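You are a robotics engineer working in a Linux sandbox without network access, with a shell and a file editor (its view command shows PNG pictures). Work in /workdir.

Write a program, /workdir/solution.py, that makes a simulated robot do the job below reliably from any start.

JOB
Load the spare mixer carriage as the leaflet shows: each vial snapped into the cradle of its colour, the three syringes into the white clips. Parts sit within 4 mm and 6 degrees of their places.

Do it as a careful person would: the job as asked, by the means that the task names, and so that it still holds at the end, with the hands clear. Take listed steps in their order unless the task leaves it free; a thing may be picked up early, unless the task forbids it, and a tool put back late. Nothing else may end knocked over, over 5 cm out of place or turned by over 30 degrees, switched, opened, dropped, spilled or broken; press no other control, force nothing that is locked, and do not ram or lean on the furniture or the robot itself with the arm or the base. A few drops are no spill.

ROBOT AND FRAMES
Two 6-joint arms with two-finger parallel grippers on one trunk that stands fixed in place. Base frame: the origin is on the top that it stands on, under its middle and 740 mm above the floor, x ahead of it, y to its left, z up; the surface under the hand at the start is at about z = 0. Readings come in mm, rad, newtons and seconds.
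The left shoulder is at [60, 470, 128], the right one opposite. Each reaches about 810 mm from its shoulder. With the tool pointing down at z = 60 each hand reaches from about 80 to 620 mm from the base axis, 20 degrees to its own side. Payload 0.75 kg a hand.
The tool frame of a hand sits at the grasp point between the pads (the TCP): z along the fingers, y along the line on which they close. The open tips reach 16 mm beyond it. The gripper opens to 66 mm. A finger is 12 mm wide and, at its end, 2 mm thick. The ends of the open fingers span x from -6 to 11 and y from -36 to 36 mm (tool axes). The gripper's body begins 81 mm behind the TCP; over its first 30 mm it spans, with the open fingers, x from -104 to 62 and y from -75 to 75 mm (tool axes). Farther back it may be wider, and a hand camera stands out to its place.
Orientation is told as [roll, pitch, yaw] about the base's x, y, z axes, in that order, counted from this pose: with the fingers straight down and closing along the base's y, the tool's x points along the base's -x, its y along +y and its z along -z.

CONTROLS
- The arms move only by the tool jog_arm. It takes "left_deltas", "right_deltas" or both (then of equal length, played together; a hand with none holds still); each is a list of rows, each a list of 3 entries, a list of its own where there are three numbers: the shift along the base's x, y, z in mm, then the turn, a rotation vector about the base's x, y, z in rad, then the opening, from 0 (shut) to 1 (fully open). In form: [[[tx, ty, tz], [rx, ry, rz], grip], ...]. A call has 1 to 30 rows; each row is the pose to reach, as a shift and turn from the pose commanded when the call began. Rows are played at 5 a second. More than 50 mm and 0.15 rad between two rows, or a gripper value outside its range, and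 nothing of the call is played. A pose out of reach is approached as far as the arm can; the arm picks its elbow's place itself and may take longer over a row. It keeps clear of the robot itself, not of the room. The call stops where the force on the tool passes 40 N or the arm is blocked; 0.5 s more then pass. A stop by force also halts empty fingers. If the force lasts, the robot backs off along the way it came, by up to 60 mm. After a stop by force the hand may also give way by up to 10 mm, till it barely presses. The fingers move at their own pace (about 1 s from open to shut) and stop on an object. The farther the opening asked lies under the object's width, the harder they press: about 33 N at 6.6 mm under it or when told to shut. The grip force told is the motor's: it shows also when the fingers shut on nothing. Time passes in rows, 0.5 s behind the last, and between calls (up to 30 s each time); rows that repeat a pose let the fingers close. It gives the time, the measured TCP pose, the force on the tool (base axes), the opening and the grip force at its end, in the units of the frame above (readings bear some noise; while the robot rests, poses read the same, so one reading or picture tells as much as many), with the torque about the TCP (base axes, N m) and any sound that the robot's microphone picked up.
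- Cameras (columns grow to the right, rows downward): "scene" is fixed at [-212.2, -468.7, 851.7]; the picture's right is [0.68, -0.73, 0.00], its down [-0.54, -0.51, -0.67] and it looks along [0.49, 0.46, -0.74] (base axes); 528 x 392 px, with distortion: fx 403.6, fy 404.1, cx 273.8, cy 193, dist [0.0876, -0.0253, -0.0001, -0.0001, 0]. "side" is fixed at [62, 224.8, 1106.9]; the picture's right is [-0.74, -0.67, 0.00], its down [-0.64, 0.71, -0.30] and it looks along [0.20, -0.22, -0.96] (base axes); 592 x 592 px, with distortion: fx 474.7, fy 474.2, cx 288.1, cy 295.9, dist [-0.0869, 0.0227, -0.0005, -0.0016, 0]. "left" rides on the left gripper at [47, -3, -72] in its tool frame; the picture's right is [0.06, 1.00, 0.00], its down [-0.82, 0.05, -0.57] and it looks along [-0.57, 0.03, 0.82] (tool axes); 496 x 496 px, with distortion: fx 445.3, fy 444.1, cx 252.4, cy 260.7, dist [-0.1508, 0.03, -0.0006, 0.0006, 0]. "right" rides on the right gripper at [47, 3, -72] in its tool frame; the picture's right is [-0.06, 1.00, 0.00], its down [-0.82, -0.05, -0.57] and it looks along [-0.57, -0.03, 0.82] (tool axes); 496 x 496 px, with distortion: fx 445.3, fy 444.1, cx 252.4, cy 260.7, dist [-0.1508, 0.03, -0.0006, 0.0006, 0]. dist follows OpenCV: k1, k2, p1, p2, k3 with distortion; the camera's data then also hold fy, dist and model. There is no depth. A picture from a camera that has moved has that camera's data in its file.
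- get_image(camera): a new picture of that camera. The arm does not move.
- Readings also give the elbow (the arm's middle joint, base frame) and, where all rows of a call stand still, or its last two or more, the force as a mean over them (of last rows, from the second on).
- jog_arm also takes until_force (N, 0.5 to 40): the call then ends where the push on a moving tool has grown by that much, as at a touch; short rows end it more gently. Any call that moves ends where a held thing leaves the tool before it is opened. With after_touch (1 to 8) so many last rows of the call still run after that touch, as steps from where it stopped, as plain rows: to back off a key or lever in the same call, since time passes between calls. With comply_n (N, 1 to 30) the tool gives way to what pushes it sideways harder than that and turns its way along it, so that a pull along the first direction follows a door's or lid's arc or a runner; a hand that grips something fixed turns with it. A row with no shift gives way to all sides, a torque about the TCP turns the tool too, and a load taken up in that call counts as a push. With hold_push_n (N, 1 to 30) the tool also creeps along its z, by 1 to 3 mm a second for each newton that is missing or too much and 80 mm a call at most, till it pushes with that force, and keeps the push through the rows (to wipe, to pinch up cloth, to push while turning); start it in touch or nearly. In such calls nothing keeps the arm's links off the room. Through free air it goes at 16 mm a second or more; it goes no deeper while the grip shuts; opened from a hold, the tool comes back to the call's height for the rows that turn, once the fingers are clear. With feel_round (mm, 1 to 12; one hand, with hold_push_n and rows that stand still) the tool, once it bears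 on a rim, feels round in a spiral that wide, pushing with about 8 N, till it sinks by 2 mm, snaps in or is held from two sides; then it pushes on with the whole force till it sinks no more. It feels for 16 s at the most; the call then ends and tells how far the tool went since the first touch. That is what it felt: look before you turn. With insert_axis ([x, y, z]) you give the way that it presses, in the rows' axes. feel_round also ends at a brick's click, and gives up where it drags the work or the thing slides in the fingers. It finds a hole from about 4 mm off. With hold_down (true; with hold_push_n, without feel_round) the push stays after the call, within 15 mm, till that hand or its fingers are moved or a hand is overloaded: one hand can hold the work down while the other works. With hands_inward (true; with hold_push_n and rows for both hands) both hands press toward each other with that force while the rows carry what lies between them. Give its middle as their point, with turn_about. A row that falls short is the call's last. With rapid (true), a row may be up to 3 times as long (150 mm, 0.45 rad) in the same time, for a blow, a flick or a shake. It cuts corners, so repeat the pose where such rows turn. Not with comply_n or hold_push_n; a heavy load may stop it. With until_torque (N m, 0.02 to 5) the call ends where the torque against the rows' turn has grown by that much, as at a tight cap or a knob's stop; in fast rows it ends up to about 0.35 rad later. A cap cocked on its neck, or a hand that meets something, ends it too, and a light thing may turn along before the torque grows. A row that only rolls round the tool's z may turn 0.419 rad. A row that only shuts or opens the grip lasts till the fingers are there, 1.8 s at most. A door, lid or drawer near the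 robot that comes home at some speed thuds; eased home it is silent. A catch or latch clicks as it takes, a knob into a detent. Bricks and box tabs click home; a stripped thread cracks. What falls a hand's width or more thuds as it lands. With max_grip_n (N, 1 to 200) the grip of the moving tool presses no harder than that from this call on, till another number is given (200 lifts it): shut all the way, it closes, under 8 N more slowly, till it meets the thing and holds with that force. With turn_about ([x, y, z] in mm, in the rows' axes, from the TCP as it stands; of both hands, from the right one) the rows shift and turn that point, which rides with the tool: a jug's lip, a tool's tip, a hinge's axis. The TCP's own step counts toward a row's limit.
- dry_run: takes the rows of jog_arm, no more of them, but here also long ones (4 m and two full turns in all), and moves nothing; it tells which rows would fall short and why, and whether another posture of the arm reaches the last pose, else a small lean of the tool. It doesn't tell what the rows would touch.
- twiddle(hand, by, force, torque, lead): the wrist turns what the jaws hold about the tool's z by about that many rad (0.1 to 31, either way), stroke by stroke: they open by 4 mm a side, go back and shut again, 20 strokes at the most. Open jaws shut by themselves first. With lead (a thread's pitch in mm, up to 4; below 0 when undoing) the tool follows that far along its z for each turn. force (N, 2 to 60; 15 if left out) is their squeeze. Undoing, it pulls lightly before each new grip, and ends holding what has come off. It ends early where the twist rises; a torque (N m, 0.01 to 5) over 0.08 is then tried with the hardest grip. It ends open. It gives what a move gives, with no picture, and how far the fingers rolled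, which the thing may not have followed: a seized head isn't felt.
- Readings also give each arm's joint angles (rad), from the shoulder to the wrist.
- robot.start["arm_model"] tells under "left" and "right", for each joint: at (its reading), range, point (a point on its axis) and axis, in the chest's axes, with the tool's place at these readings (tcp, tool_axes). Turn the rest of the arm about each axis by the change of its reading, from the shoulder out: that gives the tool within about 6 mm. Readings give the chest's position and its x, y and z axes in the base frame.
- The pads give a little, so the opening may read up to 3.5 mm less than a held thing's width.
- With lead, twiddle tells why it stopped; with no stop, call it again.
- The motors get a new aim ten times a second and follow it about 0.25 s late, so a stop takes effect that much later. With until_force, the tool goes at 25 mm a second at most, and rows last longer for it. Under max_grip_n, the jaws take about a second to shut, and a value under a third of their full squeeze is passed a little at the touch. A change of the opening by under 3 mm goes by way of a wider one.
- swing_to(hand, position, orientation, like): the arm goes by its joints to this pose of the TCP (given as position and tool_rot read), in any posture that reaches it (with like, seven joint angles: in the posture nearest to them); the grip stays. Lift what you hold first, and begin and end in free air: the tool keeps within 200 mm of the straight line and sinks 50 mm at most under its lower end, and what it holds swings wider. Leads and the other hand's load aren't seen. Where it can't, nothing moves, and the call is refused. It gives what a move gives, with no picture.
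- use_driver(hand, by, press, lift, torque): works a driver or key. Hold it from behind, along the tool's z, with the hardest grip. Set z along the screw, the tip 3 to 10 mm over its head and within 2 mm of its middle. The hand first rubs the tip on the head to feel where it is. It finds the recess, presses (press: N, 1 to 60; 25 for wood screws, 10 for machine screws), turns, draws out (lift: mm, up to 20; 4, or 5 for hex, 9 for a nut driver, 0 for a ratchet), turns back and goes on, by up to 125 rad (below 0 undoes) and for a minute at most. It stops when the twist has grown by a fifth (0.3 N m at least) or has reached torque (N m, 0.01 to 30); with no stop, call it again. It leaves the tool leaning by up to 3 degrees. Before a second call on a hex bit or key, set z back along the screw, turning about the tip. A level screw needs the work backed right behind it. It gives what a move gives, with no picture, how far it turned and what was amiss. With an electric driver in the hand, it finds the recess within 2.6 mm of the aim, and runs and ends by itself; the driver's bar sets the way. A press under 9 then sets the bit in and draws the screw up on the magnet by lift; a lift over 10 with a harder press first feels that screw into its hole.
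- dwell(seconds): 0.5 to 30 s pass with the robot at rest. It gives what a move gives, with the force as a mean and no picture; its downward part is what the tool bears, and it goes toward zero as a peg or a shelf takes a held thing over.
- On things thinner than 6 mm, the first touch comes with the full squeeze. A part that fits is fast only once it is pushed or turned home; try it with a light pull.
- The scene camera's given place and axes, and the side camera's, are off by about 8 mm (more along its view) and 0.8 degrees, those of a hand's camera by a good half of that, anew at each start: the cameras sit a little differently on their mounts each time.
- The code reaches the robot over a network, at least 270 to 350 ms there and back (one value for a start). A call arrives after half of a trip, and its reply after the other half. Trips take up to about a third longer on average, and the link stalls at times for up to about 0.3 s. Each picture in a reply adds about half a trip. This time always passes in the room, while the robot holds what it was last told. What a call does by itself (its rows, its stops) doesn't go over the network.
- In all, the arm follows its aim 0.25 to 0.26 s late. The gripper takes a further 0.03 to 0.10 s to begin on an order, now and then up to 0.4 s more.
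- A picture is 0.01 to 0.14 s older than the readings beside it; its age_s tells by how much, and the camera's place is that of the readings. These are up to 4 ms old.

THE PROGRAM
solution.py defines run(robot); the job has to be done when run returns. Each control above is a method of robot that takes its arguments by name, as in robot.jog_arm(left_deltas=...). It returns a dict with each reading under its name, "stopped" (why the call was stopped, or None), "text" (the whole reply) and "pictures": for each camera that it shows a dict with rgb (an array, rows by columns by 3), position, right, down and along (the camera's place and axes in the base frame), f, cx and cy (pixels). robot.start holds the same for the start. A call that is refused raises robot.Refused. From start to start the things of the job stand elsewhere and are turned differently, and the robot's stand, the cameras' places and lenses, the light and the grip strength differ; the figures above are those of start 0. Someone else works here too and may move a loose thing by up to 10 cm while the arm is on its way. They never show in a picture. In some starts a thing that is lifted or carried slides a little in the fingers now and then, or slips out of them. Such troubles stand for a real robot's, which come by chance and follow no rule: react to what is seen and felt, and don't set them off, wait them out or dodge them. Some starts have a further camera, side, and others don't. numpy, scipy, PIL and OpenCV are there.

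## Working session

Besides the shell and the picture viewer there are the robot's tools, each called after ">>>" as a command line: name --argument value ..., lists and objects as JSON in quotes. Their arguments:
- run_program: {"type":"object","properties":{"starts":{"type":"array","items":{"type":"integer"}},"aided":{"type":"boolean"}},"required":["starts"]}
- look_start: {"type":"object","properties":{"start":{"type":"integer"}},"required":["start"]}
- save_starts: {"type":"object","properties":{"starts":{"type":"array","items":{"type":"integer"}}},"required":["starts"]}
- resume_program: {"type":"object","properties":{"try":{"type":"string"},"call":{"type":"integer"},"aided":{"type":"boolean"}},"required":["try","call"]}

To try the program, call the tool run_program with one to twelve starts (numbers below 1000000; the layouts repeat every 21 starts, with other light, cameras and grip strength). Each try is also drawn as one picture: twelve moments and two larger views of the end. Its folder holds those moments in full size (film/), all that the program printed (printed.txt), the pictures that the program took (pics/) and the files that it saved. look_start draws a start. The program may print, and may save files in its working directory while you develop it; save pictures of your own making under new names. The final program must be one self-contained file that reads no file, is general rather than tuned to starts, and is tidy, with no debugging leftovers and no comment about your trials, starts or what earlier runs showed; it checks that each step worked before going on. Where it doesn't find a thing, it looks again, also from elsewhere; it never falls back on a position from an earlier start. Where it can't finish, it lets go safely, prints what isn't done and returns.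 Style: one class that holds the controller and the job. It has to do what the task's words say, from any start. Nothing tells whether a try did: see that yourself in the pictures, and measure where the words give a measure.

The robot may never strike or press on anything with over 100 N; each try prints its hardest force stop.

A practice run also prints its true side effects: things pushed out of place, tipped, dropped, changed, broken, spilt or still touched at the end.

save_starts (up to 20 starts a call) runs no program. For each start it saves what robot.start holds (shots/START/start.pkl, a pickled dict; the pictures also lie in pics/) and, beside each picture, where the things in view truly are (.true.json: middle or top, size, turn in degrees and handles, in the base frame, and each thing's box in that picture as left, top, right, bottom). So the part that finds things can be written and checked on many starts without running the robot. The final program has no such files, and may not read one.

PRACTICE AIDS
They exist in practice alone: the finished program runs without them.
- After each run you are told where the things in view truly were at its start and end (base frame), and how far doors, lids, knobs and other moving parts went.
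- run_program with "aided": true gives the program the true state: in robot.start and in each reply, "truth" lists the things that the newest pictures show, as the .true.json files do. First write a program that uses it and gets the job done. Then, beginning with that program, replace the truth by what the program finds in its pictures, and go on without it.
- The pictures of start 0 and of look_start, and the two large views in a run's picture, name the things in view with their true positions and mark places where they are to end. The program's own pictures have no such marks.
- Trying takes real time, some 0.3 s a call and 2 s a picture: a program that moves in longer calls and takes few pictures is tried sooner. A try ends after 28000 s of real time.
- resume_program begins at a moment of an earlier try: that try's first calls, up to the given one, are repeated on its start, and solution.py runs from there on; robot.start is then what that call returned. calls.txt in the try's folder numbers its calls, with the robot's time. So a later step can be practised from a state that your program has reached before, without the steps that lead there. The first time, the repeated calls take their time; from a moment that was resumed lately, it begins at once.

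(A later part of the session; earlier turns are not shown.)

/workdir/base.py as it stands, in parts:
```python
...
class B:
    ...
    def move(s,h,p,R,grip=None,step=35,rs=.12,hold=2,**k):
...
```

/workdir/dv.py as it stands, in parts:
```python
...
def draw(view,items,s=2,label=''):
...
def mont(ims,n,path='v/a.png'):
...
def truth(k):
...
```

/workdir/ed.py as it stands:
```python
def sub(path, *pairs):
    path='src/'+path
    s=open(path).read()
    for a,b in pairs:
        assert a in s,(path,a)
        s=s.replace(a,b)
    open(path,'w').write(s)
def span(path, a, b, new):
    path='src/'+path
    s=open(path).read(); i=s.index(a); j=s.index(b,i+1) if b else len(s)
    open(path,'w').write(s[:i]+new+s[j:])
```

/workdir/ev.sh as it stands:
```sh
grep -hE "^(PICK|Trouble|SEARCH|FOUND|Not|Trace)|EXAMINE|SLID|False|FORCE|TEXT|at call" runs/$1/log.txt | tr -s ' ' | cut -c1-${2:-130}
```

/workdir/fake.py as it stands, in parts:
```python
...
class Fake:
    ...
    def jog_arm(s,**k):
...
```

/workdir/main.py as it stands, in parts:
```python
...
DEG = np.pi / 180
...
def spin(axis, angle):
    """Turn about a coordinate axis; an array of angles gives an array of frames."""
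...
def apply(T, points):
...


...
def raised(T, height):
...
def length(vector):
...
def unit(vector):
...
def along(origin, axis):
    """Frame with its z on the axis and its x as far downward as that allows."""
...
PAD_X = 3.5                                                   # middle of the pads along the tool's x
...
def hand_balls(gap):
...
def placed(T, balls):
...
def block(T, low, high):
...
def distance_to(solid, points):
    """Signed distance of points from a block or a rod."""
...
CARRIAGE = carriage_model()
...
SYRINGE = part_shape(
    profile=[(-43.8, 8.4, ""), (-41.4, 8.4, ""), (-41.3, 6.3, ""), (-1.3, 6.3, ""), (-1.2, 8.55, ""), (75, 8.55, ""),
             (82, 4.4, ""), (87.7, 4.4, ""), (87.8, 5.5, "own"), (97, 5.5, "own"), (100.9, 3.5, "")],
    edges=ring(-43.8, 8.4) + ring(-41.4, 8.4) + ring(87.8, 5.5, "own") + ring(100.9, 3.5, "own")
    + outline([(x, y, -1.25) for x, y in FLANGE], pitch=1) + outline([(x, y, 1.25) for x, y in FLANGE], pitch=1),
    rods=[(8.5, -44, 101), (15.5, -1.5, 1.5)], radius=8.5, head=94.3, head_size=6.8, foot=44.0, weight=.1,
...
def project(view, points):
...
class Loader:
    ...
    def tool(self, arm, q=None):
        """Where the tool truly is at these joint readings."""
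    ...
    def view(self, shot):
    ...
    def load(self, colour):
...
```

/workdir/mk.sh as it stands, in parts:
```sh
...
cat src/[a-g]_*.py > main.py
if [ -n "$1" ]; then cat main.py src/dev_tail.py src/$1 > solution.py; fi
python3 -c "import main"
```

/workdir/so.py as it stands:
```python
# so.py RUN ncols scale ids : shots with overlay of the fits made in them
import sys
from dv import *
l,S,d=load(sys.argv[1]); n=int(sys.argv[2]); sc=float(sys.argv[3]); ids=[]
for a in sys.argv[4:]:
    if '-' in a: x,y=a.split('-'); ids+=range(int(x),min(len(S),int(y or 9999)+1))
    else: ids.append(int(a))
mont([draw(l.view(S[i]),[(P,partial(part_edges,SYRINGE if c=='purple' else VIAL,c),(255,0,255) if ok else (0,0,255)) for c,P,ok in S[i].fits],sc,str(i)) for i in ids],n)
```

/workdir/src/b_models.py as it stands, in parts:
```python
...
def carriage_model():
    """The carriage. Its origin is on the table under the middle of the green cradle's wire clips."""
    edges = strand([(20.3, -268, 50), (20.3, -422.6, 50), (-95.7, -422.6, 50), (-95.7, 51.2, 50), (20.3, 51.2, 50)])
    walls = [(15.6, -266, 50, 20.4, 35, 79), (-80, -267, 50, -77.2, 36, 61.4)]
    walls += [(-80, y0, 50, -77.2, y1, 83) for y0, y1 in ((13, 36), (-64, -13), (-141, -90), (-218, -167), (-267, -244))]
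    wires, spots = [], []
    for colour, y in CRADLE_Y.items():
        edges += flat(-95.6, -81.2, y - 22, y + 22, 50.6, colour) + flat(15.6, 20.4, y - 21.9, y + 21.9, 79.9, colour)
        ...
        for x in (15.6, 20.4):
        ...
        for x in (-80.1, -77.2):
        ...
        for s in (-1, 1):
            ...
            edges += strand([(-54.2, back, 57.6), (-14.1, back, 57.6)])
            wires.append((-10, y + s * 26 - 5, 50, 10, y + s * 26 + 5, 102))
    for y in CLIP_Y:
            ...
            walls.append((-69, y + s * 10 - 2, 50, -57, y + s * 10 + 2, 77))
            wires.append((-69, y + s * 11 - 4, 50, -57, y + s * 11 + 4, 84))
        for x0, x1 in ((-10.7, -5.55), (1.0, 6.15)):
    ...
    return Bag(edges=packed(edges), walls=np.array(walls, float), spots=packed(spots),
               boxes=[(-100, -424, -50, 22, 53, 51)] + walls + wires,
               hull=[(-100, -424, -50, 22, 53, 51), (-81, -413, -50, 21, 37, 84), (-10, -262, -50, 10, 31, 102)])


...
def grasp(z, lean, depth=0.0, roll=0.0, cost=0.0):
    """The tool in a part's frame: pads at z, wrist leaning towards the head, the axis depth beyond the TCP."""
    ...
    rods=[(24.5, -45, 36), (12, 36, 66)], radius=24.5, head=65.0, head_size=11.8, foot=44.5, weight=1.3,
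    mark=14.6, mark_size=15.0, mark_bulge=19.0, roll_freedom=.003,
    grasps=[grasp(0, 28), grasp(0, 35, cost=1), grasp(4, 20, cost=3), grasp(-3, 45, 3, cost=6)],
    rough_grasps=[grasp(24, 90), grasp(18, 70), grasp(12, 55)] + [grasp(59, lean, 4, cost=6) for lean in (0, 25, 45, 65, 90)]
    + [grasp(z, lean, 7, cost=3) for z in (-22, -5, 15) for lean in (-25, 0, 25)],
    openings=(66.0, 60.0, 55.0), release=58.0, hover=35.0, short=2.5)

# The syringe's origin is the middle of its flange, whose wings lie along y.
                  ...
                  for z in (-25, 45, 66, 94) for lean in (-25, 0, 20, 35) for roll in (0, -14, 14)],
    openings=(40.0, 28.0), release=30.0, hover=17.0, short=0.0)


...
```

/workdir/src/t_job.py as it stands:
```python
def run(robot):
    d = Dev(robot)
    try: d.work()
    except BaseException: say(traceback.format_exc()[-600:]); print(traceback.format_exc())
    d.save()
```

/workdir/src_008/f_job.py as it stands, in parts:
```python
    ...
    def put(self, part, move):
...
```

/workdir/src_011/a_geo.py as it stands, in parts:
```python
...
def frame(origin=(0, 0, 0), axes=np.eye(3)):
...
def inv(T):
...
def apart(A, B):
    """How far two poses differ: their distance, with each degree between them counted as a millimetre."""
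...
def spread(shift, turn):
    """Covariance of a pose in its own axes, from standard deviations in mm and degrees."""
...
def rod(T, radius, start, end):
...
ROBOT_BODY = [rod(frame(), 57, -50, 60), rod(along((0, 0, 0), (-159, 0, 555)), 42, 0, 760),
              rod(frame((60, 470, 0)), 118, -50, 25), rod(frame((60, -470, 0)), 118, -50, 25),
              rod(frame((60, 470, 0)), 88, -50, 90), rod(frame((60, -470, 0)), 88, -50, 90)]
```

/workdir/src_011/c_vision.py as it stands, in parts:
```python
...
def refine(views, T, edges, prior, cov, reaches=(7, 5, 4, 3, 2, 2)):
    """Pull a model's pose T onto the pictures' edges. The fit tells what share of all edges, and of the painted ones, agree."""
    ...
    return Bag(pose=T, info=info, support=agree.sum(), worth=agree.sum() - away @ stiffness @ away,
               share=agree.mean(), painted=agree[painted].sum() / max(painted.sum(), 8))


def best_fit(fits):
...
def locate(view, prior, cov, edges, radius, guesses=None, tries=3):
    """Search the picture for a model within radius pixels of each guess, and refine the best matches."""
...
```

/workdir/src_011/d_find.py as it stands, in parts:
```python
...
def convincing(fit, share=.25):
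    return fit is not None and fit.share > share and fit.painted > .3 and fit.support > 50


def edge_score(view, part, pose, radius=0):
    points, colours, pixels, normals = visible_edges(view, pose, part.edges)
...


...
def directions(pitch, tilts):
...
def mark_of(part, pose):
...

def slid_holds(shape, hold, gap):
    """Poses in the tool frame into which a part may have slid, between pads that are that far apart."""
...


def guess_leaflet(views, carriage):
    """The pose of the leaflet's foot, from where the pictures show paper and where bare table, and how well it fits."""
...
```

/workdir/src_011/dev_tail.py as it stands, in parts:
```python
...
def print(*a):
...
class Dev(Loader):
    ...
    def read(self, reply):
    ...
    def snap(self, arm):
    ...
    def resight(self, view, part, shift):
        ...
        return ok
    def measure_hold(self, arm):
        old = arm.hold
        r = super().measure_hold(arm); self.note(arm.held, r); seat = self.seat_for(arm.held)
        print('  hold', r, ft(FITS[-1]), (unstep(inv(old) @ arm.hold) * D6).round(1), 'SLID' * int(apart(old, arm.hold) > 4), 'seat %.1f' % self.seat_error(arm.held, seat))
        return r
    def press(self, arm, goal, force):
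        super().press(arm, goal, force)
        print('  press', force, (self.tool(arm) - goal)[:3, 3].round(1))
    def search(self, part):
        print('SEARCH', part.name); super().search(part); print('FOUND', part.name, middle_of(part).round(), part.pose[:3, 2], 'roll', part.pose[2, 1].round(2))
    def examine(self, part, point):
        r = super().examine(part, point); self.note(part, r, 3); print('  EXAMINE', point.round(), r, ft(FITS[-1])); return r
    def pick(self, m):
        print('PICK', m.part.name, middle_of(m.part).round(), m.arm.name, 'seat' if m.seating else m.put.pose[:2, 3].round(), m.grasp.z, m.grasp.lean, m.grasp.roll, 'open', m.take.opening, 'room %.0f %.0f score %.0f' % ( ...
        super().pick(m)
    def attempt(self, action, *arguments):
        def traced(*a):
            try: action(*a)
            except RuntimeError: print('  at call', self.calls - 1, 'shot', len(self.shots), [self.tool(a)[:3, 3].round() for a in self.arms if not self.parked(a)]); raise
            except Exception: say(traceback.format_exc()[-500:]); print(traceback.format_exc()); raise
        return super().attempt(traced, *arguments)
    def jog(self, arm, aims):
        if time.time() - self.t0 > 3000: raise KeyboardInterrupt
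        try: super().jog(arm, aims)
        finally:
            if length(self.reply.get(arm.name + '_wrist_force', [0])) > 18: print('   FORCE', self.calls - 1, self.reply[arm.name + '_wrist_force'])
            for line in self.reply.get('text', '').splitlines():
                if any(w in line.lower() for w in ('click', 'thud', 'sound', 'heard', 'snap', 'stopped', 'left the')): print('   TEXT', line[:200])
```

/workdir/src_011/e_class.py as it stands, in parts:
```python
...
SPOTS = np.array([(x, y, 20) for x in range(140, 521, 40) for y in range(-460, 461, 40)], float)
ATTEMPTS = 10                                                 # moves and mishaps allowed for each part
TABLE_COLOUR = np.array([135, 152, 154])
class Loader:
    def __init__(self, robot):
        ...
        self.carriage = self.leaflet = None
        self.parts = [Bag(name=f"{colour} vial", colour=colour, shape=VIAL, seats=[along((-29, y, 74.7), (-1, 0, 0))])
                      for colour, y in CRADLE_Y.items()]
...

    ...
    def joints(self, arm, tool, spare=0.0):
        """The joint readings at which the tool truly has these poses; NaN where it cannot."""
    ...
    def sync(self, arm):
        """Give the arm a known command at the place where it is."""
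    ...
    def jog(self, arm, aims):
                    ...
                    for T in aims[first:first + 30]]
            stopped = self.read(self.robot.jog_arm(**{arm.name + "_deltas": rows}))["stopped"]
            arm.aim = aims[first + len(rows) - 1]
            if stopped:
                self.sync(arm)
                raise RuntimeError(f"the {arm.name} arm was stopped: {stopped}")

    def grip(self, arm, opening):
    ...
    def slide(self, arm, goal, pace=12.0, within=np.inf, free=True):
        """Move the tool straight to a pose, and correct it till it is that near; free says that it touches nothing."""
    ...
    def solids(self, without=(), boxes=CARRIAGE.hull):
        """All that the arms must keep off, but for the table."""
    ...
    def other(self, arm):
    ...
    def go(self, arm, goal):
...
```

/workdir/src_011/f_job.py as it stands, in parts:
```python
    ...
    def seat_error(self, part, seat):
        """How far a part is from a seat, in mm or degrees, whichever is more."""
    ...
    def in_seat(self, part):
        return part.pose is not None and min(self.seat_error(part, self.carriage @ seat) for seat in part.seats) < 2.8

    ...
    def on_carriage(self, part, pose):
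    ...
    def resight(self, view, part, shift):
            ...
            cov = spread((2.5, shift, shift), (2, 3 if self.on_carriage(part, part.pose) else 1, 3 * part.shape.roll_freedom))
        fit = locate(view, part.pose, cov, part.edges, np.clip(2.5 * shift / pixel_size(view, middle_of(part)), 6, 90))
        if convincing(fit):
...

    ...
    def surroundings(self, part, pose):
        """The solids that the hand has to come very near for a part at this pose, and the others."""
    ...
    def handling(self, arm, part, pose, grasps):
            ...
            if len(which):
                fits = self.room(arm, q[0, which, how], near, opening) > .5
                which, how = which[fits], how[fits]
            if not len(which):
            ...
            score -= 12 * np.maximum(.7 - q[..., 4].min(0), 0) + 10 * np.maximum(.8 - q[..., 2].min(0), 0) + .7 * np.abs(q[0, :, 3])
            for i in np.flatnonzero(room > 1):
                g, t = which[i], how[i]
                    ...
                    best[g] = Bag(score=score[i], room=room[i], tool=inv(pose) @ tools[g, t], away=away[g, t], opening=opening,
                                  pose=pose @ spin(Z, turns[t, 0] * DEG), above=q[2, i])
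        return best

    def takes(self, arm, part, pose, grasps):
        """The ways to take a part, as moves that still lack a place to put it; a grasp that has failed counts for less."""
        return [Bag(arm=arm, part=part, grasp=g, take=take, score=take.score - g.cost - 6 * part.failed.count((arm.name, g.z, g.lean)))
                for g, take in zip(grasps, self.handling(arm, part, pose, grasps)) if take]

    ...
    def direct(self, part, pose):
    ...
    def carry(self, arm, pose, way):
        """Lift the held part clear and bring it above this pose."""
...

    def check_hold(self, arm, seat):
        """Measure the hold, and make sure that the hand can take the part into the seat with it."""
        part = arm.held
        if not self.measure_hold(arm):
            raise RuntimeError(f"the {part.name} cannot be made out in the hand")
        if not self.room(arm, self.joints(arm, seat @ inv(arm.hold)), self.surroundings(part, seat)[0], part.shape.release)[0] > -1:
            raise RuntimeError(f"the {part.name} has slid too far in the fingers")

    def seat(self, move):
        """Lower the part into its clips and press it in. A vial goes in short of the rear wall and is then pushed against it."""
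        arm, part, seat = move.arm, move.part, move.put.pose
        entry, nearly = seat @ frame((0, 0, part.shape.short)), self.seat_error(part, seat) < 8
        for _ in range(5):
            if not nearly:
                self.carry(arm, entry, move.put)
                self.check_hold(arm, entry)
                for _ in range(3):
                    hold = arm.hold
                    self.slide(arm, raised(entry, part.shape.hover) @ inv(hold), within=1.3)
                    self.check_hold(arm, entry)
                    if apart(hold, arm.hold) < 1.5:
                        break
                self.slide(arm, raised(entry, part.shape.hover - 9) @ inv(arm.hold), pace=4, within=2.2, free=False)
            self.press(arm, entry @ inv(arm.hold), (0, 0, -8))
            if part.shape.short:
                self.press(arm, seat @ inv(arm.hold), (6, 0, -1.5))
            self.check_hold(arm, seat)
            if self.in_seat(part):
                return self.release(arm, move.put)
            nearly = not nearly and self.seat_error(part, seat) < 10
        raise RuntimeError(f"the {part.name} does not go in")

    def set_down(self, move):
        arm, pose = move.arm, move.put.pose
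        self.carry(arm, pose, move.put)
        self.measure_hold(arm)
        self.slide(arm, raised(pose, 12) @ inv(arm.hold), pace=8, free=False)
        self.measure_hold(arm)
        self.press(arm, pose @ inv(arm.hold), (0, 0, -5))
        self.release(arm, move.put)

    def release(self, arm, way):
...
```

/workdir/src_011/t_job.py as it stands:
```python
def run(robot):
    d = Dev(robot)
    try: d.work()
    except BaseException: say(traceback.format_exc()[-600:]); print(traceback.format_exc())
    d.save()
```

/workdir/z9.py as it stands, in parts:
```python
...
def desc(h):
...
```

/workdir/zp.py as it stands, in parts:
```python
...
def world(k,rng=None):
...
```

```bash
cd /workdir && python3 so.py 011_start3 4 .9 48 60 100 118; sed -n '/PICK green vial \[220/,/Trouble/p' runs/011_start3/log.txt | tr -s ' ' | cut -c1-150 | sed -n 9,32p; grep "resight green.*SEAT" runs/011_start3/log.txt; grep -A2 "^  cal" runs/011_start3/log.txt | tail -3; python3 -c "
from dv import *
c,T=truth(3); print(c[:3,3],[(a,b[:3,3]) for a,b in T[:7]])"; ls runs/011_start3/film
```

```text
 155 right to [222. -25. 47.] err [ 1.8 -0.4 2.5] F [0.5, -1.3, 1.2] gap 65.7 t 408.9
 156 right to [222. -25. 47.] err [ 0.6 -1. 0.1] F [-1.0, -0.2, 0.2] gap 65.7 t 410.4
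 158 right to [222. -26. 102.] err [ 0. -0.9 -4.9] F [0.1, 1.2, -3.5] gap 47.4 t 414.7
 160 right to [376. 81. 124.] err [ 1.6 -1.2 -5.3] F [2.3, 4.2, -2.0] gap 47.4 t 426.4
 shot 58 call 161 right [378. 80. 118.] gap 47.4
 hold True sh 0.56 pt 0.69 su 71 [-0.2 -0.1 0.1 0.2 -1.6 -0. ] seat 44.9
 162 right to [376. 81. 108.] err [ 1. -0.1 -3.2] F [4.6, 7.4, -0.5] gap 47.4 t 429.0
 163 right to [376. 81. 108.] err [-0.3 0.4 0.2] F [3.4, 7.6, -1.0] gap 47.4 t 430.5
 shot 59 call 164 right [376. 81. 108.] gap 47.4
 hold True sh 0.57 pt 0.70 su 71 [-0.1 -0. -0. 0.1 -0. 0. ] seat 35.4
 165 right to [376. 81. 99.] err [-0.4 -0.1 3.8] F [2.7, 4.8, 0.3] gap 47.4 t 433.3
 166 right to [376. 81. 99.] err [-0.4 -0.6 3.2] F [-1.5, -1.7, -2.1] gap 47.4 t 434.8
 167 right to [376. 81. 73.] err [ 1.2 0.4 14.3] F [0.3, 0.4, 1.0] gap 47.4 t 437.6
 press (0, 0, -8) [-0.1 -1.5 4.7]
 170 right to [379. 81. 73.] err [-2.2 0.2 4.6] F [0.4, 0.3, -2.3] gap 47.4 t 443.0
 press (6, 0, -1.5) [-1.3 0.4 3.9]
 shot 60 call 173 right [377. 81. 77.] gap 47.3
 hold True sh 0.60 pt 0.69 su 78 [ 0.2 0.1 0.1 -0.3 2.1 0. ] seat 4.0
 174 right to [376. 81. 73.] err [ 0.7 -0.7 4.8] F [0.8, -0.6, -0.6] gap 47.3 t 449.2
 press (0, 0, -8) [ 0.6 -0.7 4.8]
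 177 right to [379. 81. 73.] err [-1.5 -0.1 4.2] F [-0.2, 0.6, -3.3] gap 47.4 t 454.7
 press (6, 0, -1.5) [-1. 0.6 3.2]
 shot 61 call 180 right [378. 81. 77.] gap 47.2
 hold True sh 0.60 pt 0.71 su 76 [-0.2 -0.1 -0.1 0.3 -1.7 0. ] seat 3.7
  resight green vial True sh 0.56 pt 0.73 su 176 moved [ 3.4  7.2 -2.1  0.3 -0.6 -0. ] SEAT [  0.9   0.8  -1.5   0.1  -0.3 -17.3] 1.9
  resight green vial True sh 0.56 pt 0.71 su 177 moved [ 0.3 -0.6 -0.  -0.1 -0.   0. ] SEAT [  1.    0.1  -1.5   0.   -0.3 -17.3] 1.8
  cal [414.71  80.28   0.     0.     0.    -0.26] 
      left n=9+2 [ 0.06 -0.42  0.26  1.27 -0.8   0.23] [ 0.04  0.29 -2.39] [ 0.39  0.39  2.72 -0.18 -0.05  0.  ] 
      right n=11+2 [ 0.35 -0.21  0.13 -1.45  0.69  3.23] [-0.04 -0.29 -1.4 ] [-1.54 -1.59  6.88 -0.1   0.    0.03]
[416.  83.   0.] [('blue', array([335., 365.,  45.])), ('purple', array([ 426.14, -443.61,    8.5 ])), ('purple', array([ 445.15, -577.53,    8.5 ])), ('purple', array([ 529.39, -371.57,    8.5 ])), ('green', array([430., 258.,  45.])), ('red', array([582., 339.,  45.])), ('yellow', array([266., 116.,  45.]))]
00_0s.png
01_39s.png
02_96s.png
03_151s.png
04_243s.png
05_374s.png
06_590s.png
07_811s.png
08_1054s.png
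09_1232s.png
10_1439s.png
11_1669s.png
```

View /workdir/v/a.png

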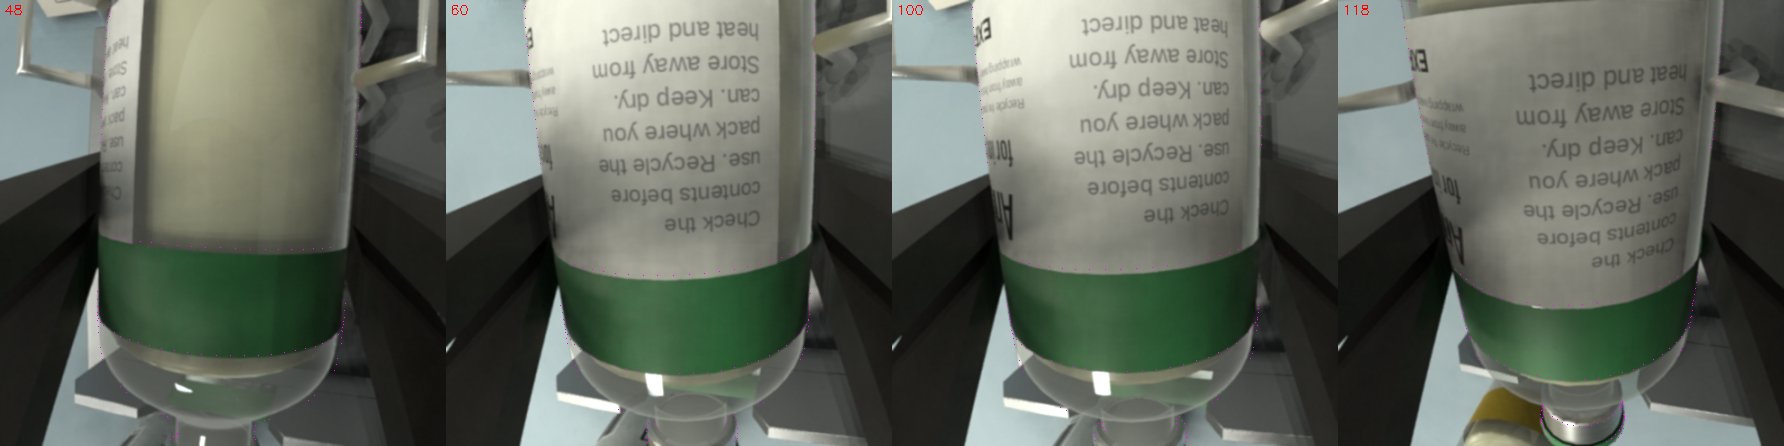

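```bash
cd /workdir && python3 - <<'E'
from ed import *
sub('a_geo.py',('''              rod(frame((60, 470, 0)), 118, -50, 25), rod(frame((60, -470, 0)), 118, -50, 25),
              rod(frame((60, 470, 0)), 88, -50, 90), rod(frame((60, -470, 0)), 88, -50, 90)]''',
'''              *(rod(frame((60, y, 0)), radius, -50, top) for y in (470, -470) for radius, top in ((118, 45), (106, 85)))]'''))
sub('b_models.py',
('    wires, spots = [], []','    fittings, spots = [], []'),
('            wires.append((-10, y + s * 26 - 5, 50, 10, y + s * 26 + 5, 102))',
 '            fittings += [(-10, y + s * 26 - 5, 50, 10, y + s * 26 + 5, 102), (-54, ridge - 3, 50, -14, ridge + 3, 58)]'),
('wires.append((-69','fittings.append((-69'),('walls + wires','walls + fittings'),
('mark=14.6','mark=14.25'),
('grasps=[grasp(0, 28), grasp(0, 35, cost=1), grasp(4, 20, cost=3), grasp(-3, 45, 3, cost=6)]',
 'grasps=[grasp(0, 28, 4), grasp(0, 35, 4, cost=1), grasp(4, 20, 4, cost=3), grasp(-2, 45, 4, cost=6)]'),
('release=58.0, hover=35.0, short=2.5)','release=58.0,\n    way_in=[(7.5, 35), (7.5, 26), (7.5, 9), (4, 0)], beyond=2.0, push=(6, 0, -3))'),
('release=30.0, hover=17.0, short=0.0)','release=30.0,\n    way_in=[(0, 17), (0, 8), (0, 0)], beyond=0.0, push=(0, 0, -6))'),
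)
sub('c_vision.py',
('share=agree.mean(), painted=agree[painted].sum() / max(painted.sum(), 8))','share=agree.mean(), painted=(agree[painted].sum() + 4 * agree.mean()) / (painted.sum() + 4))'))
sub('d_find.py',
('fit.painted > .3 and fit.support > 50','fit.painted > .3 and fit.support * fit.share > 11'),
('''def edge_score(''','''def locate_part(view, part, prior, cov, radius):
    """Locate a part, and try it nearer and farther too, since the inside of clear walls passes for their outside."""
    fit = locate(view, prior, cov, part.edges, radius)
    starts = [frame((mark_of(part, fit.pose) - view.eye) * k) @ fit.pose for k in (-.1, -.06, -.03, 0, .04)] if fit else []
    return best_fit([fit] + [refine([view], T, part.edges, prior, cov, (10, 7, 5, 4, 3, 2)) for T in starts])


def edge_score('''))
E
./mk.sh; cat > z11.py <<'E'
from z9 import *
def glob(v,part,tool,hold,gap,cov):
    G=sorted((tool @ h for h in slid_holds(part.shape, hold, gap)), key=lambda T: edge_score(v, part, T, 10))
    return best_fit(refine([v], T, part.edges, T, cov, (18, 12, 8, 5, 4, 3, 2)) for T in G[-12:])
for k in sys.argv[2:]:
    l,S,d=load(k); first=True
    print('==',k)
    for s in S:
        if not s.held: first=True; continue
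        if (s.held=='purple')!=(sys.argv[1]=='s'): continue
        part=[p for p in l.parts if p.colour==s.held][0]; tool=l.tool(s.arm,s.q)
        if not first and (not s.fits or apart(inv(tool)@s.fits[0][1],s.hold)<6): continue
        first=False; v=l.view(s)
        cov=spread((3, .7, 5), (1, 4, 4 * part.shape.roll_freedom))
        t=time.time(); a=locate_part(v,part,tool@s.hold,cov,40); t1=time.time(); b=glob(v,part,tool,s.hold,s.gap,cov); t2=time.time()
        F=lambda f:'%s %.2f %.2f %d %d'%(desc(inv(tool)@f.pose)[:3],f.share,f.painted,f.support,f.worth) if f else None
        if b and np.abs(desc(inv(tool)@a.pose)-desc(inv(tool)@b.pose)).max()<1.2: print(s.id,s.gap,F(a),'same')
        else: print(s.id,s.gap,F(a),'|',F(b))
print(t1-t,t2-t1)
E
(python3 z11.py v 011_start{1,2,6} > a.txt &  python3 z11.py s 011_start{1,2,3,4,5,6} > b.txt; wait); cat a.txt b.txt | tr -s ' '
```

```text
== 011_start1
35 47.7 [ 0.1 -3.2 28. ] 0.61 0.83 87 86 same
37 47.5 [ 2.7 -5.8 15.7] 0.52 0.61 84 67 same
40 47.1 [ 2.9 -0.3 11.2] 0.20 0.05 38 33 | [ 1.6 -6.3 0.5] 0.61 0.68 126 125
49 47.9 [-0.6 -1.9 27.8] 0.62 0.81 84 84 same
51 47.9 [ 1.7 -4. 18.6] 0.32 0.30 51 40 | [ 2.3 -4.6 13.9] 0.57 0.62 98 97
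54 47.4 [ 1.9 -3.2 5.4] 0.26 0.22 52 41 | [ 2.3 -5.3 -0.4] 0.60 0.65 123 123
64 48.0 [ 3.7 -6.8 44.9] 0.73 1.04 100 99 same
66 48.0 [ 4.4 -7.3 30.1] 0.68 0.89 110 91 same
69 47.8 [ 6.6 -10.2 17.7] 0.45 0.42 77 57 | [ 5.3 -8.9 14.7] 0.51 0.51 90 88
78 47.8 [-1.3 1.7 34.4] 0.76 0.99 94 93 same
86 48.3 [ 1.8 0.5 34.9] 0.61 1.10 111 111 | [ 3.2 -0.9 36.3] 0.59 1.06 110 110
== 011_start2
35 48.0 [-1.7 3.6 29.3] 0.21 0.16 32 17 | [ 8.9 33.7 31.9] 0.76 0.93 173 172
43 46.6 [-5.2 1.2 27.8] 0.64 0.97 95 92 same
45 44.9 [-4.1 -2.9 16.6] 0.47 0.49 71 58 | [-5.3 -1.3 12.9] 0.65 0.74 104 104
62 47.4 [ 1.6 8.4 24. ] 0.29 0.22 55 48 | [-1.5 24.4 27.3] 0.76 1.00 156 156
71 47.4 [ 0.9 -2.2 29.1] 0.59 0.86 106 106 same
73 47.0 [-0.2 -3.1 20.8] 0.30 0.34 53 44 | [ 0.7 -3.3 13.1] 0.57 0.62 120 119
82 47.6 [ 1.1 -2. 29.1] 0.59 0.89 108 107 same
84 47.3 [ 2.8 -4.3 17.3] 0.43 0.40 90 74 | [ 2. -2.9 13.7] 0.54 0.54 118 117
93 46.2 [-6.3 5. 27.3] 0.76 1.22 106 102 same
95 45.0 [-0.2 -3.1 18.9] 0.58 0.87 101 91 | [-5. 2.6 13.7] 0.62 0.78 111 111
110 47.6 [ 2.3 1.5 27.2] 0.65 0.93 122 121 same
117 44.6 [-9.8 6.3 29.4] 0.68 1.17 75 67 | [-10.7 7.5 27.9] 0.80 1.22 81 81
120 44.8 [-3.9 0.8 19.2] 0.60 0.99 98 87 | [-8.4 6.4 13.7] 0.76 0.97 109 108
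136 48.3 [ 7.1 3.4 29.6] 0.72 0.92 124 118 same
== 011_start6
35 48.0 [ 0.5 3.5 19.4] 0.54 0.69 124 124 | [ 2.4 1.7 20.6] 0.50 0.67 120 119
43 48.1 [-2.2 0.1 36.9] 0.31 0.35 52 50 | [ 1.1 14.3 36. ] 0.58 0.78 125 125
45 48.1 [-6.4 27.5 29.3] 0.24 0.27 49 38 | [ 2.4 12.9 16.1] 0.68 0.85 144 143
48 47.8 [5.4 7.4 7.1] 0.30 0.23 67 60 | [ 2.2 12.1 -1.6] 0.66 0.77 124 123
56 47.7 [-0.7 0.6 27.9] 0.60 1.01 120 120 same
63 47.1 [-2.4 -0.4 27.9] 0.56 0.80 105 104 | [-1.2 -1.5 28.8] 0.55 0.79 102 102
65 47.0 [-1.6 2.6 24.6] 0.20 0.01 42 41 | [ 0.6 -3.8 10.6] 0.54 0.60 127 126
68 45.8 [ 5.9 1.9 11.4] 0.29 0.41 71 64 | [-1.8 -4.2 -1.2] 0.51 0.52 111 110
75 46.9 [-1.4 -1.1 27. ] 0.56 0.76 107 105 same
78 46.2 [-4. 2.9 23.1] 0.19 0.01 37 31 | [-1.5 -2.6 12.5] 0.53 0.58 114 112
81 45.3 [0.7 6.9 7.3] 0.29 0.40 63 54 | [-2.3 -4.2 -2.8] 0.55 0.60 115 112
88 47.1 [-1.5 -0.9 26.8] 0.55 0.84 105 103 same
90 47.0 [-3.1 2.3 24.6] 0.20 0.03 42 38 | [-0.4 -2.5 12.1] 0.52 0.58 119 117
93 45.2 [-1. 7.2 2.7] 0.31 0.40 66 56 | [-3.5 -4.7 -6.3] 0.55 0.60 102 98
100 46.8 [-2.6 0.9 26.5] 0.55 0.81 105 103 same
103 45.8 [ 2.4 6.9 20.7] 0.26 0.36 59 51 | [-2. -1.6 7.3] 0.55 0.63 126 125
0.1026620864868164 1.1433656215667725
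== 011_start1
95 15.6 [ 9.9 28.2 0.8] 0.46 0.64 122 122 same
103 15.3 [ 9.3 29.7 0.5] 0.47 0.63 120 120 same
110 15.4 [12.8 63.8 1.8] 0.45 0.68 52 46 | [20.3 58.9 5.7] 0.46 0.67 55 53
115 15.3 [ 9.7 27.7 0.7] 0.45 0.62 119 118 same
== 011_start2
146 15.8 [ 8.4 28.6 0.3] 0.49 0.64 122 119 same
156 15.4 [ 8. 28.9 0.5] 0.48 0.67 120 119 same
163 9.7 [10.2 95.3 20.8] 0.45 0.81 28 27 | [ 5.5 98.3 9.1] 0.28 0.41 19 16
168 15.7 [ 8.6 28. 0.5] 0.49 0.68 122 122 same
== 011_start3
172 15.5 [ 8.9 28.1 0.7] 0.49 0.63 126 126 same
180 15.3 [ 8.2 29.4 0.1] 0.47 0.62 118 117 same
187 15.5 [ 8.9 27.9 0.2] 0.48 0.63 125 125 same
== 011_start4
80 15.2 [ 8. 30.3 0.3] 0.54 0.68 133 132 same
88 15.6 [ 7.1 29.5 18.9] 0.18 0.02 42 36 | [-4.2 33.4 17.3] 0.19 0.10 37 35
97 15.2 [ 7.9 28.8 0.3] 0.52 0.66 131 130 same
104 15.9 [ 7.1 27.8 0. ] 0.52 0.68 136 136 same
== 011_start5
90 15.5 [ 8.9 28.1 0.6] 0.48 0.65 125 125 same
98 15.4 [ 9.4 28.9 0.6] 0.46 0.65 118 114 same
105 15.5 [ 9.1 28.5 29. ] 0.48 0.23 114 104 same
106 15.5 [ 9.1 28.5 29. ] 0.48 0.24 115 104 same
107 15.6 [ 8.9 28.5 28.7] 0.35 0.17 83 78 same
108 15.6 [ 9.5 28.4 29.7] 0.49 0.17 115 109 same
112 15.5 [ 9.5 28.2 0.4] 0.48 0.62 124 124 same
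== 011_start6
113 15.6 [ 9.1 27.6 0.5] 0.46 0.64 121 117 same
122 15.6 [ 7.7 29.5 0.4] 0.47 0.61 120 118 same
129 15.5 [ 9.5 29.7 27.8] 0.46 0.58 116 116 same
0.10947322845458984 1.8021178245544434
```

```bash
cd /workdir && python3 - <<'E'
from dv import *
ims=[]
for run,ids in (('011_start5',(105,108,112)),('011_start6',(129,))):
    l,S,d=load(run)
    for i in ids:
        v=l.view(S[i]); c,P,ok=S[i].fits[0]; u=project(v,apply(P,(0,0,94))).round().astype(int)
        hsv=cv2.cvtColor(v.rgb,cv2.COLOR_RGB2HSV); print(u,hsv[u[1],u[0]-12:u[0]+13:8].round(2).tolist(),S[i].arm.gain)
        ims.append(draw(v,[(P,partial(part_edges,SYRINGE,c),(0,255,0))],.8))
mont(ims,4)
E
```

```text
Traceback (most recent call last):
  File "<stdin>", line 7, in <module>
IndexError: index 510 is out of bounds for axis 0 with size 496
```

View /workdir/v/a.png

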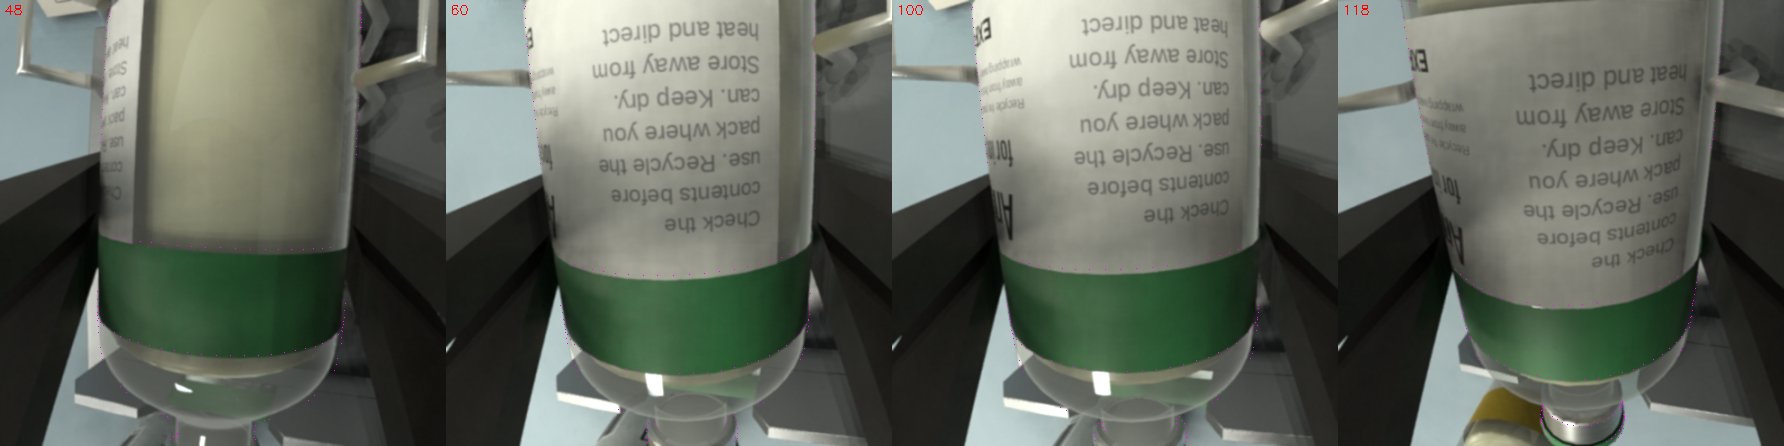

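```bash
cd /workdir && python3 - <<'E'
from ed import *
sub('c_vision.py',('+ 4 * agree.mean()) / (painted.sum() + 4))','+ 14 * agree.mean()) / (painted.sum() + 14))'))
span('d_find.py','def slid_holds','def guess_leaflet','''def slid_holds(shape, hold, gap, swing):
    """Poses in the tool frame into which a part may have slid, or swung by so many degrees, between pads that far apart."""
    places = [z for z in np.arange(-shape.foot, shape.head, 4) if abs(2 * np.interp(z, *shape.profile) - gap - 1.5) < 4]
    return [frame((PAD_X, 0, 6)) @ spin(Y, pitch * DEG) @ frame(axes=hold[:3, :3]) @ frame((*(-depth * unit(hold[2, :2])), -z))
            for z, depth, pitch in product(places, range(-9, 16, 4), range(-swing, swing + 1, 8))]


def between_pads(hold):
    return length(apply(inv(hold), (PAD_X, 0, 0))[:2]) < 17


''')
sub('e_class.py',
('along((-29, y, 74.7)','along((-28, y, 74.8)'),
('''            stopped = self.read(self.robot.jog_arm(**{arm.name + "_deltas": rows}))["stopped"]
            arm.aim = aims[first + len(rows) - 1]
            if stopped:
                self.sync(arm)
                raise RuntimeError(f"the {arm.name} arm was stopped: {stopped}")
''','''            reply = self.read(self.robot.jog_arm(**{arm.name + "_deltas": rows}))
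            arm.aim = aims[first + len(rows) - 1]
            if reply["stopped"] or "out of reach" in reply["text"]:
                self.sync(arm)
            if reply["stopped"]:
                raise RuntimeError(f"the {arm.name} arm was {reply['stopped']}")
'''),
('''ATTEMPTS =''','''SEATED, NEARLY_SEATED = 2.5, 9.0                              # how far from its seat a part may be to count as such
ATTEMPTS ='''))
sub('f_job.py',
('for seat in part.seats) < 2.8','for seat in part.seats) < SEATED'),
('fit = locate(view, part.pose, cov, part.edges, np.clip','fit = locate_part(view, part, part.pose, cov, np.clip'),
('''                fits = self.room(arm, q[0, which, how], near, opening) > .5
''','''                fits = np.min([self.room(arm, q[0, which, how], near, gap) for gap in (opening, 2 * shape.radius)], 0) > .5
'''),
('''            for i in np.flatnonzero(room > 1):''','''            score -= sum(8 * (np.abs(q[0] - failed).max(1) < .3) for failed in part.failed)
            for i in np.flatnonzero(room > 1):'''),
('''place to put it; a grasp that has failed counts for less."""''','''place to put it."""'''),
(' - 6 * part.failed.count((arm.name, g.z, g.lean))',''),
('''pose=pose @ spin(Z, turns[t, 0] * DEG), above=q[2, i])''','''pose=pose @ spin(Z, turns[t, 0] * DEG), posture=q[0, i], above=q[2, i])'''),
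)
span('f_job.py','    def measure_hold','    def press','''    def measure_hold(self, arm):
        """See how the part sits between the fingers, where it may have slid. Tells whether it was made out."""
        part, tool = arm.held, self.tool(arm)
        if arm.gap < 3:
            raise RuntimeError(f"the {part.name} has left the hand")
        view, cov = self.view(self.snap(arm)), spread((3, .7, 5), (1, 4, 4 * part.shape.roll_freedom))
        fit = locate_part(view, part, tool @ arm.hold, cov, 40)
        for swing, share in ((24, max(.35, .85 * arm.hold_share)), (88, .35)):
            if not convincing(fit, share):
                guesses = [tool @ hold for hold in slid_holds(part.shape, arm.hold, arm.gap, swing)]
                guesses = sorted(guesses, key=lambda T: edge_score(view, part, T, 10))[-12:]
                slid = filter(None, (refine([view], T, part.edges, T, cov, (18, 12, 8, 5, 4, 3, 2)) for T in guesses))
                slid = best_fit(other for other in slid if between_pads(inv(tool) @ other.pose))
                if slid and (not convincing(fit) or slid.support > 1.07 * fit.support):
                    fit = slid
        if convincing(fit):
            arm.hold, arm.hold_share = inv(tool) @ fit.pose, fit.share
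        part.pose = tool @ arm.hold
        return convincing(fit)

    def pick(self, move):
        arm, part, take = move.arm, move.part, move.take
        planned = part.pose
        self.grip(arm, take.opening)
        part.failed.append(take.posture)
        self.go(arm, take.above)
        arm.way = take
        for share in (.45, 0):
            if not self.resight(self.view(self.snap(arm)), part, 4) or apart(part.pose, planned) > 13:
                raise RuntimeError(f"the {part.name} is not where it was")
            self.slide(arm, frame(share * take.away) @ part.pose @ take.tool, within=2 if share else 3, free=share > 0)
        if apart(self.tool(arm), part.pose @ take.tool) > 7:
            raise RuntimeError(f"the hand does not get round the {part.name}")
        self.grip(arm, 0.0)
        if abs(arm.gap + 1 - 2 * np.interp(move.grasp.z, *part.shape.profile)) > 4.5:
            raise RuntimeError(f"the fingers did not shut on the {part.name}")
        arm.held, arm.hold, arm.hold_share = part, inv(move.grasp.pose), np.inf
        part.failed.pop()
        if not self.on_carriage(part, part.pose):
            self.draw_out(arm)

    def draw_out(self, arm):
        """If the held part reaches under the carriage, slide it out along the table."""
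        tool, part = raised(self.tool(arm), 1), arm.held
        balls = placed(tool, np.r_[placed(arm.hold, part.shape.balls), hand_balls(arm.gap)])
        base = block(self.carriage, CARRIAGE.hull[0][:3], CARRIAGE.hull[0][3:])
        shifts = directions(10, [0])[:, None] * np.arange(0, 150, 5)[:, None]
        room = np.array([(distance_to(solid, balls[:, :3] + shifts[:, :, None]) - balls[:, 3]).min(2)
                         for solid in [base] + self.solids([part])])
        if room[0, 0, 0] < 5:
            reached = np.isfinite(self.joints(arm, frame(shifts) @ tool)[..., 0])
            passable = (reached & (room > np.minimum(room[..., :1], 7) - 2).all(0)).cumprod(1)
            shifts = shifts[passable * room[0] > 10]
            if not len(shifts):
                raise RuntimeError(f"the {part.name} cannot be drawn out from under the carriage")
            shift = shifts[(length(shifts) + length(np.cross(shifts, part.pose[:3, 2]))).argmin()]
            self.slide(arm, frame(shift) @ tool, pace=6, free=False)

''')
span('f_job.py','    def check_hold','    def set_down','''    def check_hold(self, arm, seat):
        """Measure the hold, and make sure that the hand can take the part into the seat with it."""
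        part = arm.held
        if not self.measure_hold(arm):
            raise RuntimeError(f"the {part.name} cannot be made out in the hand")
        q = self.joints(arm, np.array([raised(seat, height) for height in (4, 40)]) @ inv(arm.hold))
        near, others = self.surroundings(part, seat)
        if not all(self.room(arm, q, near + others, gap).min() > -1 for gap in (arm.gap, part.shape.release)):
            raise RuntimeError(f"the {part.name} has slid too far in the fingers")

    def lower_in(self, arm, way):
        """Take the held part down through its clips. A vial goes in short of the rear wall, so as not to catch on it."""
        over, touching, *deeper = [raised(way.pose, height) @ frame((0, 0, short)) for short, height in arm.held.shape.way_in]
        self.carry(arm, deeper[-1], way)
        self.check_hold(arm, way.pose)
        for _ in range(3):
            hold = arm.hold
            self.slide(arm, over @ inv(hold), within=1.3)
            self.check_hold(arm, way.pose)
            if apart(hold, arm.hold) < 2:
                break
        self.slide(arm, touching @ inv(arm.hold), pace=4, free=False)
        for pose in deeper[:-1]:
            self.slide(arm, pose @ inv(arm.hold), pace=4, free=False)
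        self.press(arm, deeper[-1] @ inv(arm.hold), (0, 0, -8))

    def seat(self, move):
        """Snap the held part into its clips, push it home and let go."""
        arm, part, seat = move.arm, move.part, move.put.pose
        for _ in range(4):
            if self.seat_error(part, seat) >= NEARLY_SEATED:
                self.lower_in(arm, move.put)
            self.measure_hold(arm)
            if self.seat_error(part, seat) < NEARLY_SEATED:
                self.press(arm, seat @ frame((0, 0, -part.shape.beyond)) @ inv(arm.hold), part.shape.push)
                return self.release(arm, move.put)
        raise RuntimeError(f"the {part.name} does not go in")

''')
sub('dev_tail.py',("'stopped', 'left the')","'stopped', 'left the', 'out of reach')"),("line[:200]","line[:260]"),
("    def search(self, part):","    def draw_out(self, arm):\n        a = self.tool(arm); super().draw_out(arm)\n        if apart(a, self.tool(arm)) > 1: print('  DRAWN', (self.tool(arm) - a)[:3, 3].round())\n    def search(self, part):"))
E
sed -i 's/EXAMINE|/EXAMINE|DRAWN|/' ev.sh; ./mk.sh t_job.py; time python3 zp.py
```

```text
0 yL-2/45/0 r12,76 s-18 | pR28/0/-10 r8,58 s-29 1.5
1 pR*66/0/0 r17,70 s-20 1.6
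2 gL*24/90/0 r16,56 s-24 | pR*94/20/0 r16,52 s-30 2.6
3 gL4/20/0 r27,16 s-13 | bL*24/90/0 r84,84 s-19 5.6
4 bL*24/90/0 r84,83 s-18 11.2
5 gL*24/90/0 r17,82 s-22 3.0
6 gL4/20/0 r9,11 s-28 | yL0/35/0 r15,22 s-13 | pR28/28/0 r19,70 s-13 22.4
7 pR28/28/0 r13,71 s-16 1.1
8 pR28/0/0 r9,57 s-20 1.0
9 yL*59/45/0 r21,43 s-24 | rL*24/90/0 r30,83 s-16 3.8
10 bL*24/90/0 r30,81 s-17 | pR28/0/-10 r16,52 s-20 3.4
11 pR*94/0/0 r18,56 s-22 1.3
12 yL0/35/0 r11,64 s-14 | pR*94/0/0 r44,33 s-19 1.7
13 pR*-25/0/0 r20,56 s-21 | pR*94/0/0 r42,42 s-18 2.6
14 yL*59/65/0 r24,87 s-23 | pR28/0/0 r3,47 s-47 2.1
15 rL*24/90/0 r15,65 s-20 2.1
16 gL4/20/0 r42,11 s-14 | pR28/0/0 r12,50 s-13 1.0
17 rL*24/90/0 r28,63 s-22 2.3
18 rL-2/45/0 r13,76 s-15 | pR28/0/-10 r19,62 s-18 1.2
19 pR*66/0/0 r20,26 s-21 1.5
real	1m13.586s
user	1m17.307s
sys	0m3.710s
```

```bash
cd /workdir && python3 - <<'E'
from ed import *
sub('f_job.py',('touching @ inv(arm.hold), pace=4, free=False)','touching @ inv(arm.hold), pace=4, within=2.2, free=False)'))
E
./mk.sh t_job.py
python3 - <<'E'
from zp import *
l=world(4); p=[p for p in l.parts if p.colour=='purple'][-1]; m=l.direct(p,p.pose); a=m.arm
a.q=m.take.posture; a.held=p; a.hold=inv(m.grasp.pose); a.gap=15.5
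l.slide=lambda arm,g,**k: print((g-l.tool(arm))[:3,3])
l.draw_out(a)
E
```

```text
[-45.   0.   1.]
```

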